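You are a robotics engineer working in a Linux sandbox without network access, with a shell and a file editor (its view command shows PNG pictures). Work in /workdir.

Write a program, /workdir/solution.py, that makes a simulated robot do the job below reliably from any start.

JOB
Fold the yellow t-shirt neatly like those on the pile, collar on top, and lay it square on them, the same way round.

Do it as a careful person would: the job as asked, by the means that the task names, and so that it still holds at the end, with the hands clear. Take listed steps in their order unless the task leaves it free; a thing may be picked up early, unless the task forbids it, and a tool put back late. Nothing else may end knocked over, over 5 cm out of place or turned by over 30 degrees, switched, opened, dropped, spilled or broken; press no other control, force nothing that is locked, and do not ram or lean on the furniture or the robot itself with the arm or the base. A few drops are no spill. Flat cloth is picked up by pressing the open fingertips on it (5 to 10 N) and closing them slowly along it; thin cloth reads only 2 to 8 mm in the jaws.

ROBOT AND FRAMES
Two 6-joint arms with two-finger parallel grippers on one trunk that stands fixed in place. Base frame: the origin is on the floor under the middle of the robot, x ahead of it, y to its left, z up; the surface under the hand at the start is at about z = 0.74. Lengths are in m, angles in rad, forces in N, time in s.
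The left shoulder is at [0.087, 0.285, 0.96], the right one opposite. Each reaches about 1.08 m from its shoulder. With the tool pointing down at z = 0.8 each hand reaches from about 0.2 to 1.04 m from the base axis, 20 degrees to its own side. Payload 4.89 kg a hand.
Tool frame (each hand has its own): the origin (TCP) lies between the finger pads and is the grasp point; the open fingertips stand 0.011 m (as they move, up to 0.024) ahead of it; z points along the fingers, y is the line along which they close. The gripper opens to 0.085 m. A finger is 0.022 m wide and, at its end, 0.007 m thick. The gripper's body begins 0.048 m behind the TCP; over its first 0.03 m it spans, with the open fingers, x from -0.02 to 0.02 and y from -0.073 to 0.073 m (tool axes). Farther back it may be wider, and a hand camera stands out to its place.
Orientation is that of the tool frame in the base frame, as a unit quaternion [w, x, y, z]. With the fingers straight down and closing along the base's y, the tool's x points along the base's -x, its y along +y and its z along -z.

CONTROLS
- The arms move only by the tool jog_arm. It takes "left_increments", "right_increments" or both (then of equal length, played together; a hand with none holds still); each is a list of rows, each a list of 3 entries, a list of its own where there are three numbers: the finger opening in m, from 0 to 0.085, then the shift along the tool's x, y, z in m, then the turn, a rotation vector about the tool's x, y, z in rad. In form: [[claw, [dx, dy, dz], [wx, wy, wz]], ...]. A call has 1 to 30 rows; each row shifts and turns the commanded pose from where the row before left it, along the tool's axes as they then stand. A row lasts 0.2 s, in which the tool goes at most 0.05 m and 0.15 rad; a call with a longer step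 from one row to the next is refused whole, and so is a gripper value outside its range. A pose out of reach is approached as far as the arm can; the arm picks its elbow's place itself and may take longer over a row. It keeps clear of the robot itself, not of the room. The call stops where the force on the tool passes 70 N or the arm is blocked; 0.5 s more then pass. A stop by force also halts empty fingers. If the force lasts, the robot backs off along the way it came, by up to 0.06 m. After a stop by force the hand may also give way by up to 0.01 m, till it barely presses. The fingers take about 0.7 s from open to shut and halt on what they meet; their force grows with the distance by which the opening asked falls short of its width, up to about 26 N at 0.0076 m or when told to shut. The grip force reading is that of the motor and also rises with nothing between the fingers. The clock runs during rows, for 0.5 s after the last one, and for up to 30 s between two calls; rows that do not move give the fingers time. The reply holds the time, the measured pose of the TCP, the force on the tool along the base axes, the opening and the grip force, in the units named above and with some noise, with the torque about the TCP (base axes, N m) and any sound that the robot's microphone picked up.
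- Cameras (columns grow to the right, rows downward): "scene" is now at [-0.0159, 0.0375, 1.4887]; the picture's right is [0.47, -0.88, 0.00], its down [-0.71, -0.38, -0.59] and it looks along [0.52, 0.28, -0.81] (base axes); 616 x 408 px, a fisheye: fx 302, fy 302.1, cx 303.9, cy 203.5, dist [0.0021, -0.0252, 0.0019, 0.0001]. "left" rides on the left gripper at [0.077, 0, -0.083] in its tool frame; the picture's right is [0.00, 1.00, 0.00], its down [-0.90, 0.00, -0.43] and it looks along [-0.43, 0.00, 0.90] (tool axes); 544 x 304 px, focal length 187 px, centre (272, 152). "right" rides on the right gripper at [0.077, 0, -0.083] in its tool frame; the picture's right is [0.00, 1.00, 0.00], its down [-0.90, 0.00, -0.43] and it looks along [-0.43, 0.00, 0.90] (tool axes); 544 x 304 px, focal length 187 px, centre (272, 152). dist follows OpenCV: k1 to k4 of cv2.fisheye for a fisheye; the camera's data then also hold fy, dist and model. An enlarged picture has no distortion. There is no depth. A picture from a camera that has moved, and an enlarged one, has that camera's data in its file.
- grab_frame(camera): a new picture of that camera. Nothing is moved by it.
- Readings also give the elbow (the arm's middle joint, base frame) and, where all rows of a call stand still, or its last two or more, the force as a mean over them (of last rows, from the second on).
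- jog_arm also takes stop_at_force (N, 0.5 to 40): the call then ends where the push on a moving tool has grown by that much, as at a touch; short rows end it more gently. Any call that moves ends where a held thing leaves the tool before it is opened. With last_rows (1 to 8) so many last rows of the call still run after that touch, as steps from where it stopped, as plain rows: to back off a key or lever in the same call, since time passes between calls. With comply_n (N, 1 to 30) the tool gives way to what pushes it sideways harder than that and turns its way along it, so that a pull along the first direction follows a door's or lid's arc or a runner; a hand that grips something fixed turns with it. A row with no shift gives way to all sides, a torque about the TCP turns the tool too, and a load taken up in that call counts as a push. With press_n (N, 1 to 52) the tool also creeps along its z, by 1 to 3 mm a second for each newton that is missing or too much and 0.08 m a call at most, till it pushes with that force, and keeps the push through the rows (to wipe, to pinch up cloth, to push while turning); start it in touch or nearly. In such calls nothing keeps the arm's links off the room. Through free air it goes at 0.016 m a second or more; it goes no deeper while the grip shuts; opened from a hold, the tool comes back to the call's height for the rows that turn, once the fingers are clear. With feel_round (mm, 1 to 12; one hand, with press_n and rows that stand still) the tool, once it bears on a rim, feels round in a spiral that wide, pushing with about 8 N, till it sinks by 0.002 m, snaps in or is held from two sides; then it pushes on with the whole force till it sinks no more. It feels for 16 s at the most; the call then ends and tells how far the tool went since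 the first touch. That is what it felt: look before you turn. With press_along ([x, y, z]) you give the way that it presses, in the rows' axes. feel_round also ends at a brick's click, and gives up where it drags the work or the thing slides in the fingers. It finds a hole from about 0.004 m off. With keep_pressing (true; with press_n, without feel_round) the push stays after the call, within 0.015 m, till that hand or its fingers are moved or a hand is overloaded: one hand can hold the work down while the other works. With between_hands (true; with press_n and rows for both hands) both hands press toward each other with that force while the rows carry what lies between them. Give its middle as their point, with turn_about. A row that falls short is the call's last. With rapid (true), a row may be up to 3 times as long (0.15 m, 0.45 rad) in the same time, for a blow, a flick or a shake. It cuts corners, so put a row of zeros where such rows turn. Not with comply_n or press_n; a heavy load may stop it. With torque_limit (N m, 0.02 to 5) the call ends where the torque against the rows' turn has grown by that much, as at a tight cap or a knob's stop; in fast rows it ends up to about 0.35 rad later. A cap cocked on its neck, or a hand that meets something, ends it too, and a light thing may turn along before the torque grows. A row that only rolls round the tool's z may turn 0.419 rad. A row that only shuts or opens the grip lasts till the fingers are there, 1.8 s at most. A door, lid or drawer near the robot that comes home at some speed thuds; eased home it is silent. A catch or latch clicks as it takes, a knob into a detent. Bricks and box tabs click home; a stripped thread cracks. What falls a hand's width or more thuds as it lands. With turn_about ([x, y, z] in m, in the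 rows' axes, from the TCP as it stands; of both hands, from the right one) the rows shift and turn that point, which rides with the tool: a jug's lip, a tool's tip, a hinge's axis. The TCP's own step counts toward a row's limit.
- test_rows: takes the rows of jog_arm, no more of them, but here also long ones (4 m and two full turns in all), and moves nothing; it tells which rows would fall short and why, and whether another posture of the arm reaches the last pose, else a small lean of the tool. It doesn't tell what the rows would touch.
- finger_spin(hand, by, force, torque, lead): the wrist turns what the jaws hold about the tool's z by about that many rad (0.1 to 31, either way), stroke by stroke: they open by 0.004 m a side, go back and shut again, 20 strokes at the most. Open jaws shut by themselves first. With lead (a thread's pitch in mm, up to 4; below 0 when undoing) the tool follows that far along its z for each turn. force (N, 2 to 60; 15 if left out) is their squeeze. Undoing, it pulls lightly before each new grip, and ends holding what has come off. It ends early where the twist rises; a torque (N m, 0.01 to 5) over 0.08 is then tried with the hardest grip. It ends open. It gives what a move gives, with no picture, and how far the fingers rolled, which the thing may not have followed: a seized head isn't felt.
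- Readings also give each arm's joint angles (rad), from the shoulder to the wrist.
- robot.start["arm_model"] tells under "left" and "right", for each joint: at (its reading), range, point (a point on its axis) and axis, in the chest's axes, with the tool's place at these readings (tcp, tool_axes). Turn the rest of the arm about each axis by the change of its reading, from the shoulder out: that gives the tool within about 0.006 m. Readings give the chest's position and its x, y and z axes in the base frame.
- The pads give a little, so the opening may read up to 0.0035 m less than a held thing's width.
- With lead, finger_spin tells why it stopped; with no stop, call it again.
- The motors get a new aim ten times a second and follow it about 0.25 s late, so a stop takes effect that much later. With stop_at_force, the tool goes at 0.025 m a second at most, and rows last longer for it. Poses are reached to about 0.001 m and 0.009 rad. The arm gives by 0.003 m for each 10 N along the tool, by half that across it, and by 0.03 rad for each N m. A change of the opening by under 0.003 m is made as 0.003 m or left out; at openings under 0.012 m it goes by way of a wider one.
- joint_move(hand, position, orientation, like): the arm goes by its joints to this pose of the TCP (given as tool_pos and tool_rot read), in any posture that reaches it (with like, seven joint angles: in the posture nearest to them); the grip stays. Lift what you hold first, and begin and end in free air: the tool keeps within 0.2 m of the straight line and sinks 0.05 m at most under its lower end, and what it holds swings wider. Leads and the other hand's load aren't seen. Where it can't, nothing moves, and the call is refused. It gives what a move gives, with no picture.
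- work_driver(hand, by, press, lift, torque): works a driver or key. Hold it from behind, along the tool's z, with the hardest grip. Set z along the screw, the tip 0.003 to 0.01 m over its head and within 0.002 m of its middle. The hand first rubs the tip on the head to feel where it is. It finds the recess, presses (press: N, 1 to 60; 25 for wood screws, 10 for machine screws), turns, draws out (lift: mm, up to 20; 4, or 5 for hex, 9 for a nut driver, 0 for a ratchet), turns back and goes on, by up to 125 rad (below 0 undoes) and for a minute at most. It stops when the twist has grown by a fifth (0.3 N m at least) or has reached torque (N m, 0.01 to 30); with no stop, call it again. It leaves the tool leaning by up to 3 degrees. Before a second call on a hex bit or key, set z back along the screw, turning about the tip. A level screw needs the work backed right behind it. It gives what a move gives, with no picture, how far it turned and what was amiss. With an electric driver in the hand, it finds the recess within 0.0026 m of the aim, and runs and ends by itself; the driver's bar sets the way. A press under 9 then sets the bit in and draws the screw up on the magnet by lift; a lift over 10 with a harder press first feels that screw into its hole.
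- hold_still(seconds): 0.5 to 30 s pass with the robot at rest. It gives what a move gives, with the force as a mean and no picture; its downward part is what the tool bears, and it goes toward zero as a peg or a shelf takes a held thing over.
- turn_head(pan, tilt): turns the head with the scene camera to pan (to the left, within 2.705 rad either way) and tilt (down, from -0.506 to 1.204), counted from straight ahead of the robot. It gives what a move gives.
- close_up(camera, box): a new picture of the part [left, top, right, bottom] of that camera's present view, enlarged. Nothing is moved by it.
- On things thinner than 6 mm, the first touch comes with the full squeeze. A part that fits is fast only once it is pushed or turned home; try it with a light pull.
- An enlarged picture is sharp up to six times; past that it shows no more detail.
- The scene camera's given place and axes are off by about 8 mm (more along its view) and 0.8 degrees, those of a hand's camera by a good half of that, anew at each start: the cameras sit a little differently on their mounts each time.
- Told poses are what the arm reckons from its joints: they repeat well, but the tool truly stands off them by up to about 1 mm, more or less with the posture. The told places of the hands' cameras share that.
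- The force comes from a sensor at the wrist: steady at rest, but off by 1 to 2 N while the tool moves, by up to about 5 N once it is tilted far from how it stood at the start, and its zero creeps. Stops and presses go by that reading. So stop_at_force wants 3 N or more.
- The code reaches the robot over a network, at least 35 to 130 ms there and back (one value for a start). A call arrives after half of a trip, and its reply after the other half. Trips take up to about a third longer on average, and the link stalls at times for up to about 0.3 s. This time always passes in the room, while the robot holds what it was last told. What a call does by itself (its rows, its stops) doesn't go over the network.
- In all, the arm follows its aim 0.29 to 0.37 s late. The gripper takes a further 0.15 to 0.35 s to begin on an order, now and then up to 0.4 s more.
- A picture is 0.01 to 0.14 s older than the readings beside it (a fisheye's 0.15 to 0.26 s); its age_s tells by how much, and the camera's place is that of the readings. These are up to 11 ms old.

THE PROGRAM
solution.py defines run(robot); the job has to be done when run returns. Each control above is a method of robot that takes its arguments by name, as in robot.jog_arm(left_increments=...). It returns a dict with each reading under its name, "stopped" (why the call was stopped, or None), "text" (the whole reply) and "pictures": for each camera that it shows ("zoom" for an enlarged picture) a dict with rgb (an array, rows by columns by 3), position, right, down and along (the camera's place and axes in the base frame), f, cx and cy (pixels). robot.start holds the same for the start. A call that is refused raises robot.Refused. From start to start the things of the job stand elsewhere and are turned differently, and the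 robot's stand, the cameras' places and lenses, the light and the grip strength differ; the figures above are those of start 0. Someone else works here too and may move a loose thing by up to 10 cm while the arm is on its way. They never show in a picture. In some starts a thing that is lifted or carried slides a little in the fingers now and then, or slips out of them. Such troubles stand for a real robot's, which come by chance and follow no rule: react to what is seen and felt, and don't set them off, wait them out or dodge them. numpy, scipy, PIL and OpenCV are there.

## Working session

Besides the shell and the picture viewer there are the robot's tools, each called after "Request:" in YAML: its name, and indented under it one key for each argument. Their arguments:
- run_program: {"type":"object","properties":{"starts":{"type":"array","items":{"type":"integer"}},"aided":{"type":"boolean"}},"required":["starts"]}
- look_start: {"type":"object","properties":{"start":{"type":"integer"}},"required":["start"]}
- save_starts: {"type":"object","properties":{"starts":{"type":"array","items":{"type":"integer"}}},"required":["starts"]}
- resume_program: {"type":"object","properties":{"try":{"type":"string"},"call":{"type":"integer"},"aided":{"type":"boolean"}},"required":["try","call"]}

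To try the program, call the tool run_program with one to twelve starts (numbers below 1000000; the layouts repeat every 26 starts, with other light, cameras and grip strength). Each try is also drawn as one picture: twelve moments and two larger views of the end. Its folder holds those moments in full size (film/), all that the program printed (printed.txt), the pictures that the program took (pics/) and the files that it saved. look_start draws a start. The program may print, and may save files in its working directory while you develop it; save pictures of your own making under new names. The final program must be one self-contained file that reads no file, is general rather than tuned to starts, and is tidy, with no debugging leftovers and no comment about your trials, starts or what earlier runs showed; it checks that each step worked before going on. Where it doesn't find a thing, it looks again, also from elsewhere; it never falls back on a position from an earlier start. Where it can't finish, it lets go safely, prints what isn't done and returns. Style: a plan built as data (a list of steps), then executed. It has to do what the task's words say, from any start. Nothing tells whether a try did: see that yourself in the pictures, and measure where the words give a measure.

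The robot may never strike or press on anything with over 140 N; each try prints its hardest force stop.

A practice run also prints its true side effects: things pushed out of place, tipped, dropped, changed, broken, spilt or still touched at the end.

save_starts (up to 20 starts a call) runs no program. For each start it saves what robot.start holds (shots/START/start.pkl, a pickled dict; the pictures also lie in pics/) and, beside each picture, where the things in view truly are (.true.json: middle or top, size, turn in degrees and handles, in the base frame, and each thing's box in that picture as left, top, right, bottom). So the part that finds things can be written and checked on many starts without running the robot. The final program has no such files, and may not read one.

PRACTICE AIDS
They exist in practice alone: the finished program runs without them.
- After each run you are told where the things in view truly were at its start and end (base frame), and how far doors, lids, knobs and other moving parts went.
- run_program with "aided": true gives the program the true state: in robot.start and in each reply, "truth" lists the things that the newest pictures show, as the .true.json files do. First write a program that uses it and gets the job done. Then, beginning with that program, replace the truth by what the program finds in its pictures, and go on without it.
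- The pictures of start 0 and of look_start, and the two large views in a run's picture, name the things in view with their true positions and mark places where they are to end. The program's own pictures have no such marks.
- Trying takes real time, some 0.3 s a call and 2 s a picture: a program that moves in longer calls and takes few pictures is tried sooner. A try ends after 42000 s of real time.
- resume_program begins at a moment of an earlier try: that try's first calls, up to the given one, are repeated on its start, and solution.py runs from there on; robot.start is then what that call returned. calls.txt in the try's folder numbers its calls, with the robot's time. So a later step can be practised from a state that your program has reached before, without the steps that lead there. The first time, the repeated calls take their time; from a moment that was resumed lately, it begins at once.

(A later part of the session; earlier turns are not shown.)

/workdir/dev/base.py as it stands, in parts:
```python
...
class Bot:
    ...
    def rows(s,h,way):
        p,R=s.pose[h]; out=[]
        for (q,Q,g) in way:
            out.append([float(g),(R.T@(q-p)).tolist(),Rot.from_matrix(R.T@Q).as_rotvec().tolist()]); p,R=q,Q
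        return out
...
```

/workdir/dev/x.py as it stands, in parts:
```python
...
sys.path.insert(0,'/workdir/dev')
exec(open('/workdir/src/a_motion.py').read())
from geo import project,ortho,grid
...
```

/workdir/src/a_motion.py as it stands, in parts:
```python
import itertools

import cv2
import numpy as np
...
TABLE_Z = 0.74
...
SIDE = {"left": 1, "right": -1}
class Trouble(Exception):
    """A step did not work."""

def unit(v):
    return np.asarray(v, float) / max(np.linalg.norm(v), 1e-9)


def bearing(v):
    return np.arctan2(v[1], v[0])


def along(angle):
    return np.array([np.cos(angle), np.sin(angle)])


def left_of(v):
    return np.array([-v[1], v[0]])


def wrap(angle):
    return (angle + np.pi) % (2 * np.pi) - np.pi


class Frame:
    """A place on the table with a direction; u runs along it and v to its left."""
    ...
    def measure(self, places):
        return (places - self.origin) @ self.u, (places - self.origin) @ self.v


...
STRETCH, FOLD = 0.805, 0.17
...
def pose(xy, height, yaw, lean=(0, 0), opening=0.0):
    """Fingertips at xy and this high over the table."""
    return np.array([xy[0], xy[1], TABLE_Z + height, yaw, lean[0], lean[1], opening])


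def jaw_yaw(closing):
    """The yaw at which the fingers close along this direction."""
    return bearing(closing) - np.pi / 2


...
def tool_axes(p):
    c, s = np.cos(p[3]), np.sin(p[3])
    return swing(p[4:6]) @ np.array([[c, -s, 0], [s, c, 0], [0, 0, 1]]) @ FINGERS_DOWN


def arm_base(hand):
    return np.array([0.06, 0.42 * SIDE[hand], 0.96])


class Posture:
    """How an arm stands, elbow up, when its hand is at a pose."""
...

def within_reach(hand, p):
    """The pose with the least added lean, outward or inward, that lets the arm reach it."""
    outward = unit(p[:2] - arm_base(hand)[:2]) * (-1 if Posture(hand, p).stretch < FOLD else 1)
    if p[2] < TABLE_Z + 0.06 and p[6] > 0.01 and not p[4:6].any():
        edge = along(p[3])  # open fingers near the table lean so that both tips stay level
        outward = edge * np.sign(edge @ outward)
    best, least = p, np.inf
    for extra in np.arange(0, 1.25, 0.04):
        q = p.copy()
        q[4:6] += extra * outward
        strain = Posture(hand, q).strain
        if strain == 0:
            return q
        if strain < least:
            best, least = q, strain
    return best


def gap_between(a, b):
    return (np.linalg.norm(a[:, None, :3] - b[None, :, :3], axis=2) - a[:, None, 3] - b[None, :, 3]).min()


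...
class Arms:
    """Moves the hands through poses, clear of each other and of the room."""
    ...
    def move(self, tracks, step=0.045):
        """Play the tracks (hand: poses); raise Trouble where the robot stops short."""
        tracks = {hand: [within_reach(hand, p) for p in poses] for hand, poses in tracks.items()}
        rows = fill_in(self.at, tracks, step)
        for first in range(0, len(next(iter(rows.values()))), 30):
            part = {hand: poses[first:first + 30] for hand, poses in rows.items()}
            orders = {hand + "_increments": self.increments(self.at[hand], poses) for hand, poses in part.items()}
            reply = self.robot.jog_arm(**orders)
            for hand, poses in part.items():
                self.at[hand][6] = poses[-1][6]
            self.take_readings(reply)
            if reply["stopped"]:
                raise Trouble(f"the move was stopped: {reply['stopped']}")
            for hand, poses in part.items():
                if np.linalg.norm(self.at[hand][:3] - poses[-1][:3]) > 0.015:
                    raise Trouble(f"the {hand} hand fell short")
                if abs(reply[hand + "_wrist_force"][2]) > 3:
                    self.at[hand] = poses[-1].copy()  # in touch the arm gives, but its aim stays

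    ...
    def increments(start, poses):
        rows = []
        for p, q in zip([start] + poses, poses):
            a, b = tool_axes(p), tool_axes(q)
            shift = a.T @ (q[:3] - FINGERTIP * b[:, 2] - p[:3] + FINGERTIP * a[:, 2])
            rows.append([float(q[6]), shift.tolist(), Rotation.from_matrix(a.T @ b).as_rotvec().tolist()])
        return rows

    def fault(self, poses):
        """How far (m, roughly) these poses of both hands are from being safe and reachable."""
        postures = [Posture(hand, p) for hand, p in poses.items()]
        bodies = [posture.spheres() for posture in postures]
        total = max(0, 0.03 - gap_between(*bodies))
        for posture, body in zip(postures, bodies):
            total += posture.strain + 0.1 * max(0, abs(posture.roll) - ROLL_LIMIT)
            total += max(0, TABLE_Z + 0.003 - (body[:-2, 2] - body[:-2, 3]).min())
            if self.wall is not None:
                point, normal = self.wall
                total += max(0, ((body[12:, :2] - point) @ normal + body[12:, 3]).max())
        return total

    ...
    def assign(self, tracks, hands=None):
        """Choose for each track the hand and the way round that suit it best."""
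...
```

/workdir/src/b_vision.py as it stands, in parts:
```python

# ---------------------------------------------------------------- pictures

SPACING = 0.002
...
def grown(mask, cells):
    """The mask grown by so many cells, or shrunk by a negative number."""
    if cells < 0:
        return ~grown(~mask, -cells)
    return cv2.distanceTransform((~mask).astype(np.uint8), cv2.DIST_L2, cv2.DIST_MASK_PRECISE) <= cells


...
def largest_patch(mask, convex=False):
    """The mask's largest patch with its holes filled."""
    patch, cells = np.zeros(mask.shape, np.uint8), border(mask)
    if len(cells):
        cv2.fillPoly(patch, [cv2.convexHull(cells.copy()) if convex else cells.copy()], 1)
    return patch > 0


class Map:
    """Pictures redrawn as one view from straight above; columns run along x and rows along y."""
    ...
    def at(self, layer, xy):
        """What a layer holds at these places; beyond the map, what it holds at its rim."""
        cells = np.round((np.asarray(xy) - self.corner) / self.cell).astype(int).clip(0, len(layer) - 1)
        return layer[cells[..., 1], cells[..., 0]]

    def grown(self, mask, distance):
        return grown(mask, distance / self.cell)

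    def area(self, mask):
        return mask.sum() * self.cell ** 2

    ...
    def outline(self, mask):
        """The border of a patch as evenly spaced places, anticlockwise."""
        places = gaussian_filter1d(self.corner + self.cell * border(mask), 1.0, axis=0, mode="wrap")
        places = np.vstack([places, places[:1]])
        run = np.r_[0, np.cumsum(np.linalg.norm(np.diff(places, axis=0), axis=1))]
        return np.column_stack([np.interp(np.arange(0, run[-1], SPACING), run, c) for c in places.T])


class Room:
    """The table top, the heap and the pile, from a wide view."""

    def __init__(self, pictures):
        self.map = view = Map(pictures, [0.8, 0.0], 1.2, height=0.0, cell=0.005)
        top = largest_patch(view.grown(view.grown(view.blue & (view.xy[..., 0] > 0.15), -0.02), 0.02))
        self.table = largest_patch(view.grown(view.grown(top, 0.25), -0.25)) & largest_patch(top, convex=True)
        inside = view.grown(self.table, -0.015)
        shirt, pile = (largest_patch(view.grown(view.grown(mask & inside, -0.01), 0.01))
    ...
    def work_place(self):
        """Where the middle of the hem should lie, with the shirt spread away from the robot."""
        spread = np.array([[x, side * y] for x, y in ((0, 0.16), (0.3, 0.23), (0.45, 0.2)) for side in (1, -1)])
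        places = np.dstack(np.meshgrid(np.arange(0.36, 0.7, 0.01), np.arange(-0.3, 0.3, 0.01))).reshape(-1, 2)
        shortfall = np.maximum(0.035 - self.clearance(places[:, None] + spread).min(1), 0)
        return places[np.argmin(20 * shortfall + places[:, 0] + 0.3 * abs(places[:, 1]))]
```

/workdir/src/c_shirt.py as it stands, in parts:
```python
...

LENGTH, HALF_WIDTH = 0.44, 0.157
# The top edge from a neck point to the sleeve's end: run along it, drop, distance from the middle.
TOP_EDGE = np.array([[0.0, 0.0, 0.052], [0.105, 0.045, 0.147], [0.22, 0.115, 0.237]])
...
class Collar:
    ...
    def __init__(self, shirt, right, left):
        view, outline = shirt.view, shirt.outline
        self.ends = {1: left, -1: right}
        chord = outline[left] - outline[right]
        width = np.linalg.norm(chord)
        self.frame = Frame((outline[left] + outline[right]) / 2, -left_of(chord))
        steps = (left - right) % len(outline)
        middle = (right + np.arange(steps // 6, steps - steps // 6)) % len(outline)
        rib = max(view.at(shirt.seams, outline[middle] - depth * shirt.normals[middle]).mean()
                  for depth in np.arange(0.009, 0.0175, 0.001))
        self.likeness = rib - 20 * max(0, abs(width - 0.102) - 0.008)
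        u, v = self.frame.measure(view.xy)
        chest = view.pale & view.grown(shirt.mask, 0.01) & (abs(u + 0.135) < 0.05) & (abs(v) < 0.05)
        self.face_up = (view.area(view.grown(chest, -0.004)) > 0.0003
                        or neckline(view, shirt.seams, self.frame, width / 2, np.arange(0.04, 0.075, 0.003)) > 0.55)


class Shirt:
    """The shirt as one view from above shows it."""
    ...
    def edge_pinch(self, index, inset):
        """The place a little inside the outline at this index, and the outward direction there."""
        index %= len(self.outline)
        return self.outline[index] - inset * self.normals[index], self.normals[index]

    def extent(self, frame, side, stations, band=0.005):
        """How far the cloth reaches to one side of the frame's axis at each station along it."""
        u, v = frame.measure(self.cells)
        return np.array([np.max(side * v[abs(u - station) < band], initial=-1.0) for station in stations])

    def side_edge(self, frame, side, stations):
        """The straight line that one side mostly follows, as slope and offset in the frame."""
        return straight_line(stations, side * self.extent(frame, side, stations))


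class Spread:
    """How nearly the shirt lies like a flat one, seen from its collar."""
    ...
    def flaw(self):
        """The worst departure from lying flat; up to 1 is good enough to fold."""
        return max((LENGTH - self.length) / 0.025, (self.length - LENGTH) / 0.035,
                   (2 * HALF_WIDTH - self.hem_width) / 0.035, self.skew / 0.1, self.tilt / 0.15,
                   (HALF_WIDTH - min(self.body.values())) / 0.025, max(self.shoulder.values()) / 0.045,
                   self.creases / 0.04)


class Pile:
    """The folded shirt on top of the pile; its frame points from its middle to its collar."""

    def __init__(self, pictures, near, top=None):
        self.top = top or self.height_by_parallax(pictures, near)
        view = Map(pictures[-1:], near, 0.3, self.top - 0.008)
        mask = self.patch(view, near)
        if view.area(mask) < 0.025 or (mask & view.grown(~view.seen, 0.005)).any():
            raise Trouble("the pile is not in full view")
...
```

```bash
cd /workdir; python - <<'E'
s=open('src/c_shirt.py').read()
s=s.replace("LENGTH, HALF_WIDTH = 0.44, 0.157","LENGTH, HALF_WIDTH = 0.43, 0.157").replace("np.arange(0.04, 0.075, 0.003)) > 0.55)","np.arange(0.04, 0.075, 0.003)) > 0.46)")
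s=s.replace("(LENGTH - self.length) / 0.025, (self.length - LENGTH) / 0.035","abs(self.length - LENGTH) / 0.022")
open('src/c_shirt.py','w').write(s)
s=open('src/a_motion.py').read()
a=s.index('def within_reach'); b=s.index('def gap_between')
s=s[:a]+'''def within_reach(hand, p):
    """The pose with the least added lean that lets the arm reach it, its fingertips not below the table."""
    outward = unit(p[:2] - arm_base(hand)[:2]) * (-1 if Posture(hand, p).stretch < FOLD else 1)
    best, least = p, np.inf
    for extra in np.arange(0, 1.25, 0.04):
        q = p.copy()
        q[4:6] += extra * outward
        strain = Posture(hand, q).strain
        if strain < least:
            best, least = q, strain
        if strain == 0:
            break
    best[2] = max(best[2], TABLE_Z + 0.001 + abs(tool_axes(best)[2, :2]) @ [0.011, 0.014])
    return best


'''+s[b:]
s=s.replace('''        for first in range(0, len(next(iter(rows.values()))), 30):
            part = {hand: poses[first:first + 30] for hand, poses in rows.items()}
            orders = {hand + "_increments": self.increments(self.at[hand], poses) for hand, poses in part.items()}
            reply = self.robot.jog_arm(**orders)
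''','''        steps = {hand: self.increments(self.at[hand], poses) for hand, poses in rows.items()}
        for first in range(0, len(next(iter(rows.values()))), 30):
            part = {hand: poses[first:first + 30] for hand, poses in rows.items()}
            reply = self.robot.jog_arm(**{hand + "_increments": steps[hand][first:first + 30] for hand in part})
''')
s=s.replace('''def unit(v):''','''class Missed(Trouble):
    """The fingers got no hold, so the shirt lies as it did."""


def unit(v):''')
s=s.replace("total += max(0, TABLE_Z + 0.003 - (body[:-2, 2] - body[:-2, 3]).min())","total += max(0, TABLE_Z + 0.003 - (body[:-2, 2] - body[:-2, 3]).min())")
open('src/a_motion.py','w').write(s)
E
cat > src/d_tracks.py <<'E'


# ---------------------------------------------------------------- ways of handling cloth
# A track is one hand's list of poses: it hovers, takes hold, carries, lets go and rises.

BITE = 0.026


def view_pose(hand, spot, height=0.0, distance=0.35):
    """The most upright pose from which the hand's camera has this spot in the middle of its free view."""
    outward = unit(spot - arm_base(hand)[:2])
    poses = [pose(spot - distance * np.sin(lean) * outward, height + distance * np.cos(lean), 0, lean * outward, 0.085)
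             for lean in np.arange(0, 1.2, 0.05)]
    return min(poses, key=lambda p: Posture(hand, p).strain)


def pinch(place, yaw, opening, lean=(0, 0), floor=0.0):
    """Set the open fingertips on the cloth and close them along it."""
    down = [pose(place, floor + height, yaw, lean, opening) for height in (0.13, 0.02, 0.001)]
    return down + [pose(place, floor + 0.001, yaw, lean)]


def release(place, height, yaw, onward, lean=(0, 0), opening=0.025):
    """Set the cloth down, open, and wipe its pinched edge flat on the way out."""
    return [pose(place, height, yaw, lean), pose(place, height, yaw, lean, opening),
            pose(place + onward, height + 0.015, yaw, lean, opening), pose(place + onward, 0.13, yaw, lean, opening)]


def drag_out(tip, outward, floor, line, turn, height):
    """Let the shirt hang from one tip, turned by so much, then draw it out along the line."""
    grip, yaw = tip - 0.01 * outward, jaw_yaw(left_of(outward))
    turned = yaw + turn
    return [pinch(grip, yaw, 0.04, floor=floor)
            + [pose(grip - 0.03 * outward, 0.24, yaw), pose((grip + line.origin) / 2, 0.4, yaw + turn / 2),
               pose(line.origin, height, turned), pose(line.origin, 0.42, turned),
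               pose(line.place(0.15), 0.26, turned), pose(line.place(0.41), 0.04, turned)]
            + release(line.place(0.44), 0.012, turned, 0.02 * line.u, opening=0.04)]


def lay_out(shirt, collar, runs, target, spread):
    """Let the shirt hang from its top edge, held so far from each neck point, and draw it out face down."""
    flip = -1 if collar.face_up else 1
    turn = wrap(bearing(target.u) - bearing(flip * collar.frame.u))
    tracks = []
    for side, run in runs.items():
        inset = 0.008 if run < 0.03 else 0.012
        grip, outward = shirt.edge_pinch(collar.ends[side] + side * round(run / SPACING), inset)
        toe = wrap(bearing(outward) - bearing(collar.frame.u))
        if run < 0.03:
            toe = 0.2 * side
        yaw = jaw_yaw(collar.frame.u) + toe
        drop, half_span = (np.interp(run, TOP_EDGE[:, 0], TOP_EDGE[:, k]) for k in (1, 2))
        half_span, length = half_span - 0.3 * inset, LENGTH - drop - inset
        end_yaw = yaw + turn - toe + flip * side * (0.2 if run < 0.03 else 0.4)
        track = pinch(grip, yaw, 0.03, -spread * side * collar.frame.v)
        start = collar.frame.measure(grip)
        for part, height in ((0, 0.1), (0.35, 0.27), (0.7, 0.38), (1, 0.46)):
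            between = Frame((1 - part) * collar.frame.origin + part * target.origin,
                            along(bearing(collar.frame.u) + part * turn))
            place = between.place((1 - part) * start[0], (1 - part) * start[1] + part * side * half_span)
            track.append(pose(place, height - part * drop, yaw + part * (end_yaw - yaw), -spread * side * between.v))
        v, lean = flip * side * half_span, -spread * flip * side * target.v
        track += [pose(target.place(u, v), height, end_yaw, lean)
                  for u, height in ((0, length + 0.01), (0.12, length - 0.1), (length - 0.05, 0.05))]
        tracks.append(track + release(target.place(length, v), 0.012, end_yaw, 0.025 * target.u, lean))
    return tracks


def fold_over(edge, inward, depth):
    """Carry an edge in an arch over a fold line that lies so deep inside it."""
    grip, yaw, reach = edge + 0.012 * inward, jaw_yaw(inward), depth - 0.012
    arch = [pose(grip + reach * (1 - np.cos(angle)) * inward, 0.003 + 0.0045 * angle + 0.7 * reach * np.sin(angle), yaw)
            for angle in np.pi * np.array([0.2, 0.4, 0.6, 0.8])]
    return pinch(grip, yaw, 0.03) + arch + release(grip + 2 * reach * inward, 0.017, yaw, 0.025 * inward)


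def fold_hem_up(strip, travel, spread):
    """Both hands carry the hem of the strip so far toward the collar."""
    tracks, yaw = [], jaw_yaw(strip.u)
    for side in (1, -1):
        path, lean = Frame(strip.place(0.018, 0.058 * side), strip.u), -spread * side * strip.v
        arch = [(0.02, 0.05, 0), (0.375 * travel, 0.425 * travel, 0), (0.575 * travel, 0.45 * travel, 0),
                (travel - 0.04, 0.085, 0.1)]
        tracks.append(pinch(path.origin, yaw, 0.042, lean)
                      + [pose(path.place(u), height, yaw, lean - back * strip.u) for u, height, back in arch]
                      + release(path.place(travel), 0.03, yaw, 0.03 * strip.u, lean - 0.2 * strip.u))
    return tracks


def scoop(edge, floor=0.0):
    """Slide one finger under the fold at the frame's origin and close on all layers."""
    lean, opening, yaw = 0.9, 0.05, jaw_yaw(edge.u)
    height = floor + (opening / 2 + 0.007) * np.sin(lean)
    way_in = [(-0.05, 0.1), (-0.05, 0), (-0.025, 0), (0, 0)]
    return ([pose(edge.place(BITE + u), height + rise, yaw, lean * edge.u, opening) for u, rise in way_in]
            + [pose(edge.place(BITE), height, yaw, lean * edge.u)])


def pointing(hand, place, height, yaw, heading, lean):
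    """The reachable pose that comes nearest to leaning so far toward the heading, with level fingertips."""
    choices = sorted(itertools.product(np.arange(-1.2, 1.21, 0.05), lean + np.arange(-1.3, 1.4, 0.05)),
                     key=lambda choice: 2.5 * abs(choice[0]) + abs(choice[1] - lean))
    for swerve, tilt in choices:
        p = pose(place, height, yaw + swerve, tilt * along(heading + swerve))
        if -0.4 < tilt < 1.3 - 0.25 * (height < 0.1) and Posture(hand, p).strain == 0:
            return p
    return None


def turn_onto_pile(hand, edge, floor, goal, top, turn):
    """Lift the folded shirt by its fold, turn it about, and draw it out face up, its fold at the goal."""
    yaw, heading = jaw_yaw(edge.u), bearing(goal.u)
    descent = [(0.28, 0.235, 0), (0.22, 0.203, 0.1), (0.14, 0.138, 0.45), (0.066, 0.068, 0.8), (BITE, 0.02, 0.9)]

    def held(u, height, lean):
        return pointing(hand, goal.place(u), top + height, yaw + turn, heading, lean)

    farthest = next((u for u in np.arange(0.28, 0.05, -0.01) if held(u, 0.22, 0) is not None), None)
    if farthest is None:
        return None
    short = max(0.23 - farthest, 0)
    way = [(min(u - short, farthest), height, lean) for u, height, lean in descent]
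    if short:  # laid down short of the goal, it is pushed past it and drawn back smooth
        way += [(u, 0.02, 0.9) for u in np.arange(BITE - short + 0.015, BITE + 0.035, 0.015)] + [(BITE, 0.02, 0.9)]
    way += [(BITE, 0.02, 0.9), (BITE - 0.05, 0.023, 0.9), (BITE - 0.05, 0.13, 0.5)]
    laying = [held(*point) for point in way]
    if any(p is None for p in laying):
        return None
    for p in laying[-3:]:
        p[6] = 0.035
    lifted = edge.place(BITE + 0.14)
    lifting = [pose(edge.place(BITE + u), floor + height, yaw, lean * edge.u)
               for u, height, lean in ((0.02, 0.1, 0.7), (0.08, 0.19, 0.3), (0.14, 0.25, 0))]
    return [scoop(edge, floor) + lifting + [pose((lifted + laying[0][:2]) / 2, top + 0.25, yaw + turn / 2)] + laying]
E
cat > src/e_job.py <<'E'


# ---------------------------------------------------------------- the job

class Job:
    """The steps of the job, and what they have found out."""

    def __init__(self, robot):
        self.robot, self.arms = robot, Arms(robot)
        self.room = self.work = self.pile = self.shirt = None
        self.frame = None  # of the shirt as it is being folded: from its near end toward its collar
        self.length = LENGTH
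        self.doubted = False

    # looking

    def survey(self):
        """Find the table, the shirt and the pile with the head's camera."""
        self.arms.travel({hand: pose([0.62, 0.3 * side], 0.56, 0, (1.0, 0), 0.085) for hand, side in SIDE.items()})
        pictures = []
        for pan in (0.0, -0.7, 0.7):
            self.robot.turn_head(pan=pan, tilt=0.85)
            self.robot.hold_still(seconds=0.5)
            pictures.append(self.robot.grab_frame(camera="scene")["pictures"]["scene"])
            room = Room(pictures)
            if room.pile is None and self.pile:
                room.pile = self.pile.frame.origin
            if room.shirt is not None and room.pile is not None:
                self.room, self.work = room, room.work_place()
                return
        raise Trouble("the shirt or the pile is not to be seen on the table")

    def picture_of(self, spot, height=0.0):
        hand = "left" if spot[1] > 0 else "right"
        self.arms.travel({hand: view_pose(hand, np.asarray(spot), height)})
        return self.robot.close_up(camera=hand, box=[122, 0, 422, 168])["pictures"]["zoom"]

    def floor_at(self, place):
        """The height of what lies under the shirt at this place."""
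        u, v = self.pile.frame.measure(place)
        return self.pile.top if abs(u) < self.pile.length / 2 + 0.02 and abs(v) < self.pile.width / 2 + 0.02 else 0.0

    def see_shirt(self, spots, thickness):
        """Look down at the spots, and beyond them where the shirt goes on."""
        centre = np.mean(spots, 0)
        floor = self.floor_at(centre)
        pictures = [self.picture_of(spot, floor) for spot in spots]
        for _ in range(4):
            view = Map(pictures, centre, 0.48, floor + thickness)
            cloth = view.yellow & self.room.map.at(self.room.table, view.xy)
            mask = largest_patch(cloth)
            if view.area(mask) < 0.006:
                break
            cut = view.xy[mask & view.grown(~view.seen, 0.012)]
            if not len(cut):
                return Shirt(view, mask)
            pictures.append(self.picture_of(cut[len(cut) // 2], floor))
        return None

    def look(self, spots, thickness=0.004):
        """See the shirt where it should be, or else search the table for it."""
        self.shirt = self.see_shirt(spots, thickness) if spots else None
        if self.shirt is None:
            self.survey()
            self.shirt = self.see_shirt([self.room.shirt], thickness)
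        if self.shirt is None:
            raise Trouble("the shirt is not in full view")
        return self.shirt

    def look_along(self, frame, thickness=0.004):
        return self.look([frame.place(0.09), frame.place(0.34)], thickness)

    def measure_pile(self):
        """Find the pile's place, size, height and collar end from close by."""
        if self.pile:
            try:
                near = self.pile.frame.origin
                self.pile = Pile([self.picture_of(near, self.pile.top)], near, self.pile.top)
            except Trouble:
                self.survey()
                self.pile = None
        if not self.pile:
            near = self.room.pile
            aside = near + 0.16 * unit([0, -near[1]])
            self.pile = Pile([self.picture_of(spot, 0.04) for spot in (aside, near)], near)
        frame = self.pile.frame
        away = frame.v * np.sign(frame.v @ (frame.origin - self.work))
        self.arms.wall = frame.origin + 0.22 * away, away

    # handling

    def check_unmoved(self, hand, place):
        """Make sure that the cloth under a hovering hand still lies as it was seen."""
        picture = self.robot.grab_frame(camera=hand)["pictures"][hand]
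        view = Map([picture], place, 0.04, self.floor_at(place) + 0.004)
        known = view.yellow | view.blue
        changed = np.mean(view.yellow[known] != self.shirt.view.at(self.shirt.mask, view.xy)[known]) if known.any() else 0
        self.doubted = changed > 0.3 and not self.doubted
        if self.doubted:
            raise Missed("the shirt is not where it was seen")

    def choose(self, candidates):
        """The first of the candidates (tracks, hands) that the arms can follow, or else the nearest to that."""
        best, least = None, 0.015
        for tracks, hands in candidates:
            option, fault = self.arms.assign(tracks, hands) if tracks else (None, np.inf)
            if fault < least:
                best, least = option, fault
            if fault < 0.002:
                break
        return best

    def perform(self, option):
        """Follow the tracks (hand: poses), going on from the grip only if every hand has cloth in it."""
        if option is None:
            raise Trouble("the arms cannot do that there")
        arms = self.arms
        hand, poses = next(iter(option.items()))
        shut = next(index for index, p in enumerate(poses) if p[6] == 0)
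        arms.travel({hand: poses[0] for hand, poses in option.items()})
        self.check_unmoved(hand, poses[shut][:2])
        arms.move({hand: poses[1:shut + 1] for hand, poses in option.items()})
        if min(arms.width[hand] for hand in option) < 0.001:
            raise Missed("the fingers closed on nothing")
        arms.move({hand: poses[shut + 1:] for hand, poses in option.items()})

    def let_go(self):
        """Set down whatever is held, open both hands and raise them."""
        arms = self.arms
        for stage in ("lower", "open", "rise"):
            tracks = {}
            for hand, p in arms.at.items():
                q, floor = p.copy(), TABLE_Z + (self.floor_at(p[:2]) if self.pile else 0)
                if stage == "lower" and p[6] == 0 and arms.width[hand] > 0.001:
                    q[2] = min(p[2], floor + 0.09)
                elif stage == "open":
                    q[6] = max(p[6], 0.03)
                elif stage == "rise":
                    q[2] = max(p[2], floor + 0.18)
                if np.any(q != p):
                    tracks[hand] = [q]
            try:
                if tracks:
                    arms.move(tracks)
            except (Trouble, self.robot.Refused) as trouble:
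                print(f"While letting go: {trouble}.")

    # spreading

    def drag_by_flap(self, attempt, let_go_at):
        """Draw the shirt out by one of its flaps, another way at each attempt; tell where it now lies."""
        flaps = self.shirt.flaps()[:4]
        twist, which = DRAGS[attempt % len(DRAGS)]
        if let_go_at is not None:
            flaps.sort(key=lambda flap: np.linalg.norm(flap[0] - let_go_at), reverse=which == "trailing")
        line = Frame(self.work + [0.13, -0.22], [0, 1])
        turns = [wrap(bearing(line.u) - bearing(outward) + twist) for _, outward in flaps]
        self.perform(self.choose((drag_out(tip, outward, self.floor_at(tip), line, turn, height), None)
                                 for (tip, outward), least_turn in zip(flaps, turns) for height in (0.48, 0.43)
                                 for turn in (least_turn, least_turn - 2 * np.pi * np.sign(least_turn))))
        return line

    def lay_by_top(self, collar, runs):
        """Lay the shirt face down, as nearly away from the robot as the arms can; tell where it now lies."""
        middle = self.work + [LENGTH / 2, 0]
        for heading in (0, 0.5, -0.5, 1.0, -1.0, 1.5, -1.5, 1.9, -1.9):
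            target = Frame(middle - LENGTH / 2 * along(heading), along(heading))
            spreads = (0.2, 0.35) if min(runs.values()) < 0.03 else (0, 0.2)
            option = self.choose((lay_out(self.shirt, collar, runs, target, spread), None) for spread in spreads)
            if option:
                self.perform(option)
                return target
        return None

    def in_work_place(self, spread):
        return abs(bearing(spread.frame.u)) < 0.3 and np.linalg.norm(spread.frame.origin - self.work) < 0.08

    def spread_out(self):
        """Draw the shirt out until it lies flat and face down, its collar away from the robot."""
        spots = None if self.shirt else [self.room.shirt]
        drags = neck_lays = wide_lays = 0
        let_go_at = None
        for _ in range(ROUNDS):
            collar = self.look(spots).collar()
            spread = Spread(self.shirt, collar) if collar else None
            runs = None
            if spread and spread.hanging_free:
                sleeves_out = {side: reach > HALF_WIDTH + 0.025 for side, reach in spread.sleeve.items()}
                if (not collar.face_up and self.in_work_place(spread) and spread.flaw() < 1 + 0.1 * wide_lays
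                        and (all(sleeves_out.values()) or wide_lays >= 2)):
                    self.frame, self.length = spread.frame, spread.length
                    return
                runs = {side: 0.15 if out else 0.08 for side, out in sleeves_out.items()}
                wide_lays += 1
            elif collar and neck_lays < 2:
                runs = dict.fromkeys((1, -1), 0.008 + 0.015 * neck_lays)
                neck_lays += 1
            try:
                lies = self.lay_by_top(collar, runs) if runs else None
                if lies:
                    spots, let_go_at = [lies.place(0.09), lies.place(0.34)], None
                else:
                    drags, neck_lays = drags + 1, 0
                    lies = self.drag_by_flap(drags - 1, let_go_at)
                    spots, let_go_at = [lies.place(0.22)], lies.place(0.45)
            except Trouble as trouble:
                print(f"While spreading the shirt: {trouble}.")
                self.let_go()
                spots, let_go_at = None, None
        raise Trouble("the shirt would not lie flat")

    # folding

    def check_flat(self):
        """Look again at the spread shirt."""
        collar = self.look_along(self.frame).collar()
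        spread = Spread(self.shirt, collar) if collar else None
        if not spread or collar.face_up or spread.flaw() > 1.6 or not self.in_work_place(spread):
            raise Trouble("the shirt does not lie flat")
        self.frame, self.length = spread.frame, spread.length

    def fold_in(self, side, stations):
        """Fold one side over the back, holding its edge at these stations along the shirt."""
        frame, half = self.frame, self.pile.width / 2
        edges = self.shirt.extent(frame, side, stations)
        tracks = [fold_over(frame.place(u, side * edge), -side * frame.v, edge - half) for u, edge in zip(stations, edges)]
        self.perform(self.choose([(tracks, None)]))

    def fold_side(self, side):
        self.fold_in(side, [0.03, self.length - 0.095])

    def check_side(self, side):
        """See that the folded side is straight, tuck in what sticks out, and set the frame by it."""
        half = self.pile.width / 2
        stations = np.arange(0.015, self.length - 0.03, 0.01)
        for tucks in range(3):
            shirt, frame = self.look_along(self.frame, 0.007), self.frame
            slope, offset = shirt.side_edge(frame, side, stations)
            if abs(slope) > 0.12 or abs(side * (offset + slope * self.length / 2) - half) > 0.025:
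                raise Trouble("the side is not folded where it should be")
            excess = shirt.extent(frame, side, stations) - side * (offset + slope * stations)
            if excess.min() < -0.022:
                raise Trouble("the folded side is crooked")
            if excess.max() < 0.014:
                if side == 1:
                    self.frame = Frame(frame.place(0, offset - half + 0.003), frame.u + slope * frame.v)
                return
            if tucks < 2:
                self.fold_in(side, [stations[np.argmax(excess)]])
        raise Trouble("something sticks out of the folded side")

    def check_strip(self):
        """Set the frame on the middle line of the strip that both side folds have left."""
        stations = np.arange(0.04, self.length - 0.05, 0.01)
        (slope, left), (other_slope, right) = (self.shirt.side_edge(self.frame, side, stations) for side in (1, -1))
        width = left - right + (slope - other_slope) * self.length / 2
        axis = Frame(self.frame.place(0, (left + right) / 2), self.frame.u + (slope + other_slope) / 2 * self.frame.v)
        across = Frame(axis.origin, axis.v)
        hem = -np.median(self.shirt.extent(across, 1, [-0.06, -0.05, 0.05, 0.06]))
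        self.frame, self.length = Frame(axis.place(hem), axis.u), axis.measure(self.shirt.cells)[0].max() - hem
        if abs(width - self.pile.width) > 0.022 or abs(slope - other_slope) > 0.1 or abs(self.length - LENGTH) > 0.035:
            raise Trouble("the folded sides leave no even strip")

    def fold_hem(self):
        travel = self.length - 0.056
        self.perform(self.choose((fold_hem_up(self.frame, travel, spread), None) for spread in (0.15, 0.25, 0.35)))
        self.frame = Frame(self.frame.place(self.length / 2), self.frame.u)

    def check_pack(self):
        """See that the shirt is now a rectangle of the pile's size, and set the frame on the middle of its fold."""
        pack = Pack(self.look([self.frame.place(self.pile.length / 2)], 0.014), self.frame.u)
        if pack.flaw(self.pile) > 1:
            raise Trouble("the folded shirt is not square and of the pile's size")
        self.frame, self.length = Frame(pack.frame.place(-pack.length / 2), pack.frame.u), pack.length

    # stacking

    def lay_on_pile(self):
        goal = Frame(self.pile.frame.place(-self.length / 2), self.pile.frame.u)
        turn = wrap(bearing(goal.u) - bearing(-self.frame.u))
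        hand = "left" if goal.origin[1] > 0 else "right"
        self.perform(self.choose((turn_onto_pile(hand, self.frame, 0.0, goal, self.pile.top, way), [hand])
                                 for way in (turn, turn - 2 * np.pi * np.sign(turn))))

    def check_stack(self):
        pile = self.pile
        pack = Pack(self.look([pile.frame.origin], 0.016), pile.frame.u)
        print("Offset", pile.frame.measure(pack.frame.origin), pack.frame.u @ pile.frame.v, pack.length, pack.width, pack.flaw(pile))

    def clear_hands(self):
        self.arms.travel({})


ROUNDS, SETBACKS = 14, 4
# For each drag by one flap: the twist given to the hanging shirt, and which end of the last drag is taken.
DRAGS = [(0.3, "leading"), (2.6, "leading"), (0.3, "trailing"), (1.5, "leading"), (0.3, "trailing"), (-1.5, "leading")]

Step = namedtuple("Step", "name action arguments", defaults=[()])
SPREAD = Step("spread the shirt flat and face down", Job.spread_out)
PLAN = [
    Step("find the table, the shirt and the pile", Job.survey),
    Step("measure the pile", Job.measure_pile),
    SPREAD,
    Step("check that it lies flat", Job.check_flat),
    Step("fold the left side in", Job.fold_side, (1,)),
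    Step("check the left fold", Job.check_side, (1,)),
    Step("fold the right side in", Job.fold_side, (-1,)),
    Step("check the right fold", Job.check_side, (-1,)),
    Step("check the strip", Job.check_strip),
    Step("fold the hem up to the collar", Job.fold_hem),
    Step("look at the pile again", Job.measure_pile),
    Step("check the folded shirt", Job.check_pack),
    Step("turn it over onto the pile", Job.lay_on_pile),
    Step("check that it lies square on the pile", Job.check_stack),
    Step("take the hands clear", Job.clear_hands),
]


def run(robot):
    job, index, setbacks = Job(robot), 0, 0
    while index < len(PLAN):
        step = PLAN[index]
        try:
            step.action(job, *step.arguments)
            index += 1
        except (Trouble, robot.Refused) as trouble:
            print(f"Could not {step.name}: {trouble}.")
            job.let_go()
            setbacks += 1
            if setbacks > SETBACKS:
                print("Not done: " + "; ".join(step.name for step in PLAN[index:]) + ".")
                return
            index = index - 1 if isinstance(trouble, Missed) else 0 if job.pile is None else PLAN.index(SPREAD)
    print("Done: the folded shirt lies on the pile.")
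E
python - <<'E'
s=open('/workdir/src/c_shirt.py').read()
s=s.replace('''class Pile:''','''class Pack:
    """The folded shirt as a rectangle; its frame lies in its middle and points about along the direction."""

    def __init__(self, shirt, direction):
        self.shirt = shirt
        hull = cv2.convexHull(shirt.outline.astype(np.float32))[:, 0]
        frame = Frame(hull.mean(0), direction)
        for _ in range(2):
            u = frame.measure(hull)[0]
            stations = np.linspace(u.min() + 0.03, u.max() - 0.03, 15)
            (slope, left), (other_slope, right) = (shirt.side_edge(frame, side, stations) for side in (1, -1))
            frame = Frame(frame.place((u.min() + u.max()) / 2, (left + right) / 2),
                          frame.u + (slope + other_slope) / 2 * frame.v)
        u, v = frame.measure(hull)
        self.frame, self.length, self.width = frame, np.ptp(u), left - right
        self.sticking_out = abs(v).max() - self.width / 2
        self.fill = cv2.contourArea(hull) / (self.length * np.ptp(v))

    def flaw(self, pile):
        """The worst departure from a shirt of the pile; up to 1 is neat."""
        return max(abs(self.length - pile.length) / 0.025, abs(self.width - pile.width) / 0.025,
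                   self.sticking_out / 0.018, (1 - self.fill) / 0.18)


class Pile:''')
open('/workdir/src/c_shirt.py','w').write(s)
s=open('/workdir/src/a_motion.py').read()
s=s.replace("import itertools\n","import itertools\nfrom collections import namedtuple\n")
open('/workdir/src/a_motion.py','w').write(s)
s=open('/workdir/src/b_vision.py').read()
print(s[s.index('class Room'):])
E
```

```text
class Room:
    """The table top, the heap and the pile, from a wide view."""

    def __init__(self, pictures):
        self.map = view = Map(pictures, [0.8, 0.0], 1.2, height=0.0, cell=0.005)
        top = largest_patch(view.grown(view.grown(view.blue & (view.xy[..., 0] > 0.15), -0.02), 0.02))
        self.table = largest_patch(view.grown(view.grown(top, 0.25), -0.25)) & largest_patch(top, convex=True)
        inside = view.grown(self.table, -0.015)
        shirt, pile = (largest_patch(view.grown(view.grown(mask & inside, -0.01), 0.01))
                       for mask in (view.yellow, view.red))
        self.shirt, self.pile = (self.place_of(mask, least) for mask, least in ((shirt, 0.006), (pile, 0.02)))

    def place_of(self, mask, least_area, height=0.04):
        if self.map.area(mask) < least_area:
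            return None
        eye = np.array(self.map.pictures[0]["position"])
        return eye[:2] + (self.map.xy[mask].mean(0) - eye[:2]) * (1 - height / (eye[2] - TABLE_Z))

    def clearance(self, places):
        """How far each place is from the table's edge and from the pile."""
        edge = cv2.distanceTransform(self.table.astype(np.uint8), cv2.DIST_L2, 5) * self.map.cell
        edge -= cv2.distanceTransform((~self.table).astype(np.uint8), cv2.DIST_L2, 5) * self.map.cell
        return np.minimum(self.map.at(edge, places), np.linalg.norm(places - self.pile, axis=-1) - 0.19)

    def work_place(self):
        """Where the middle of the hem should lie, with the shirt spread away from the robot."""
        spread = np.array([[x, side * y] for x, y in ((0, 0.16), (0.3, 0.23), (0.45, 0.2)) for side in (1, -1)])
        places = np.dstack(np.meshgrid(np.arange(0.36, 0.7, 0.01), np.arange(-0.3, 0.3, 0.01))).reshape(-1, 2)
        shortfall = np.maximum(0.035 - self.clearance(places[:, None] + spread).min(1), 0)
        return places[np.argmin(20 * shortfall + places[:, 0] + 0.3 * abs(places[:, 1]))]
```

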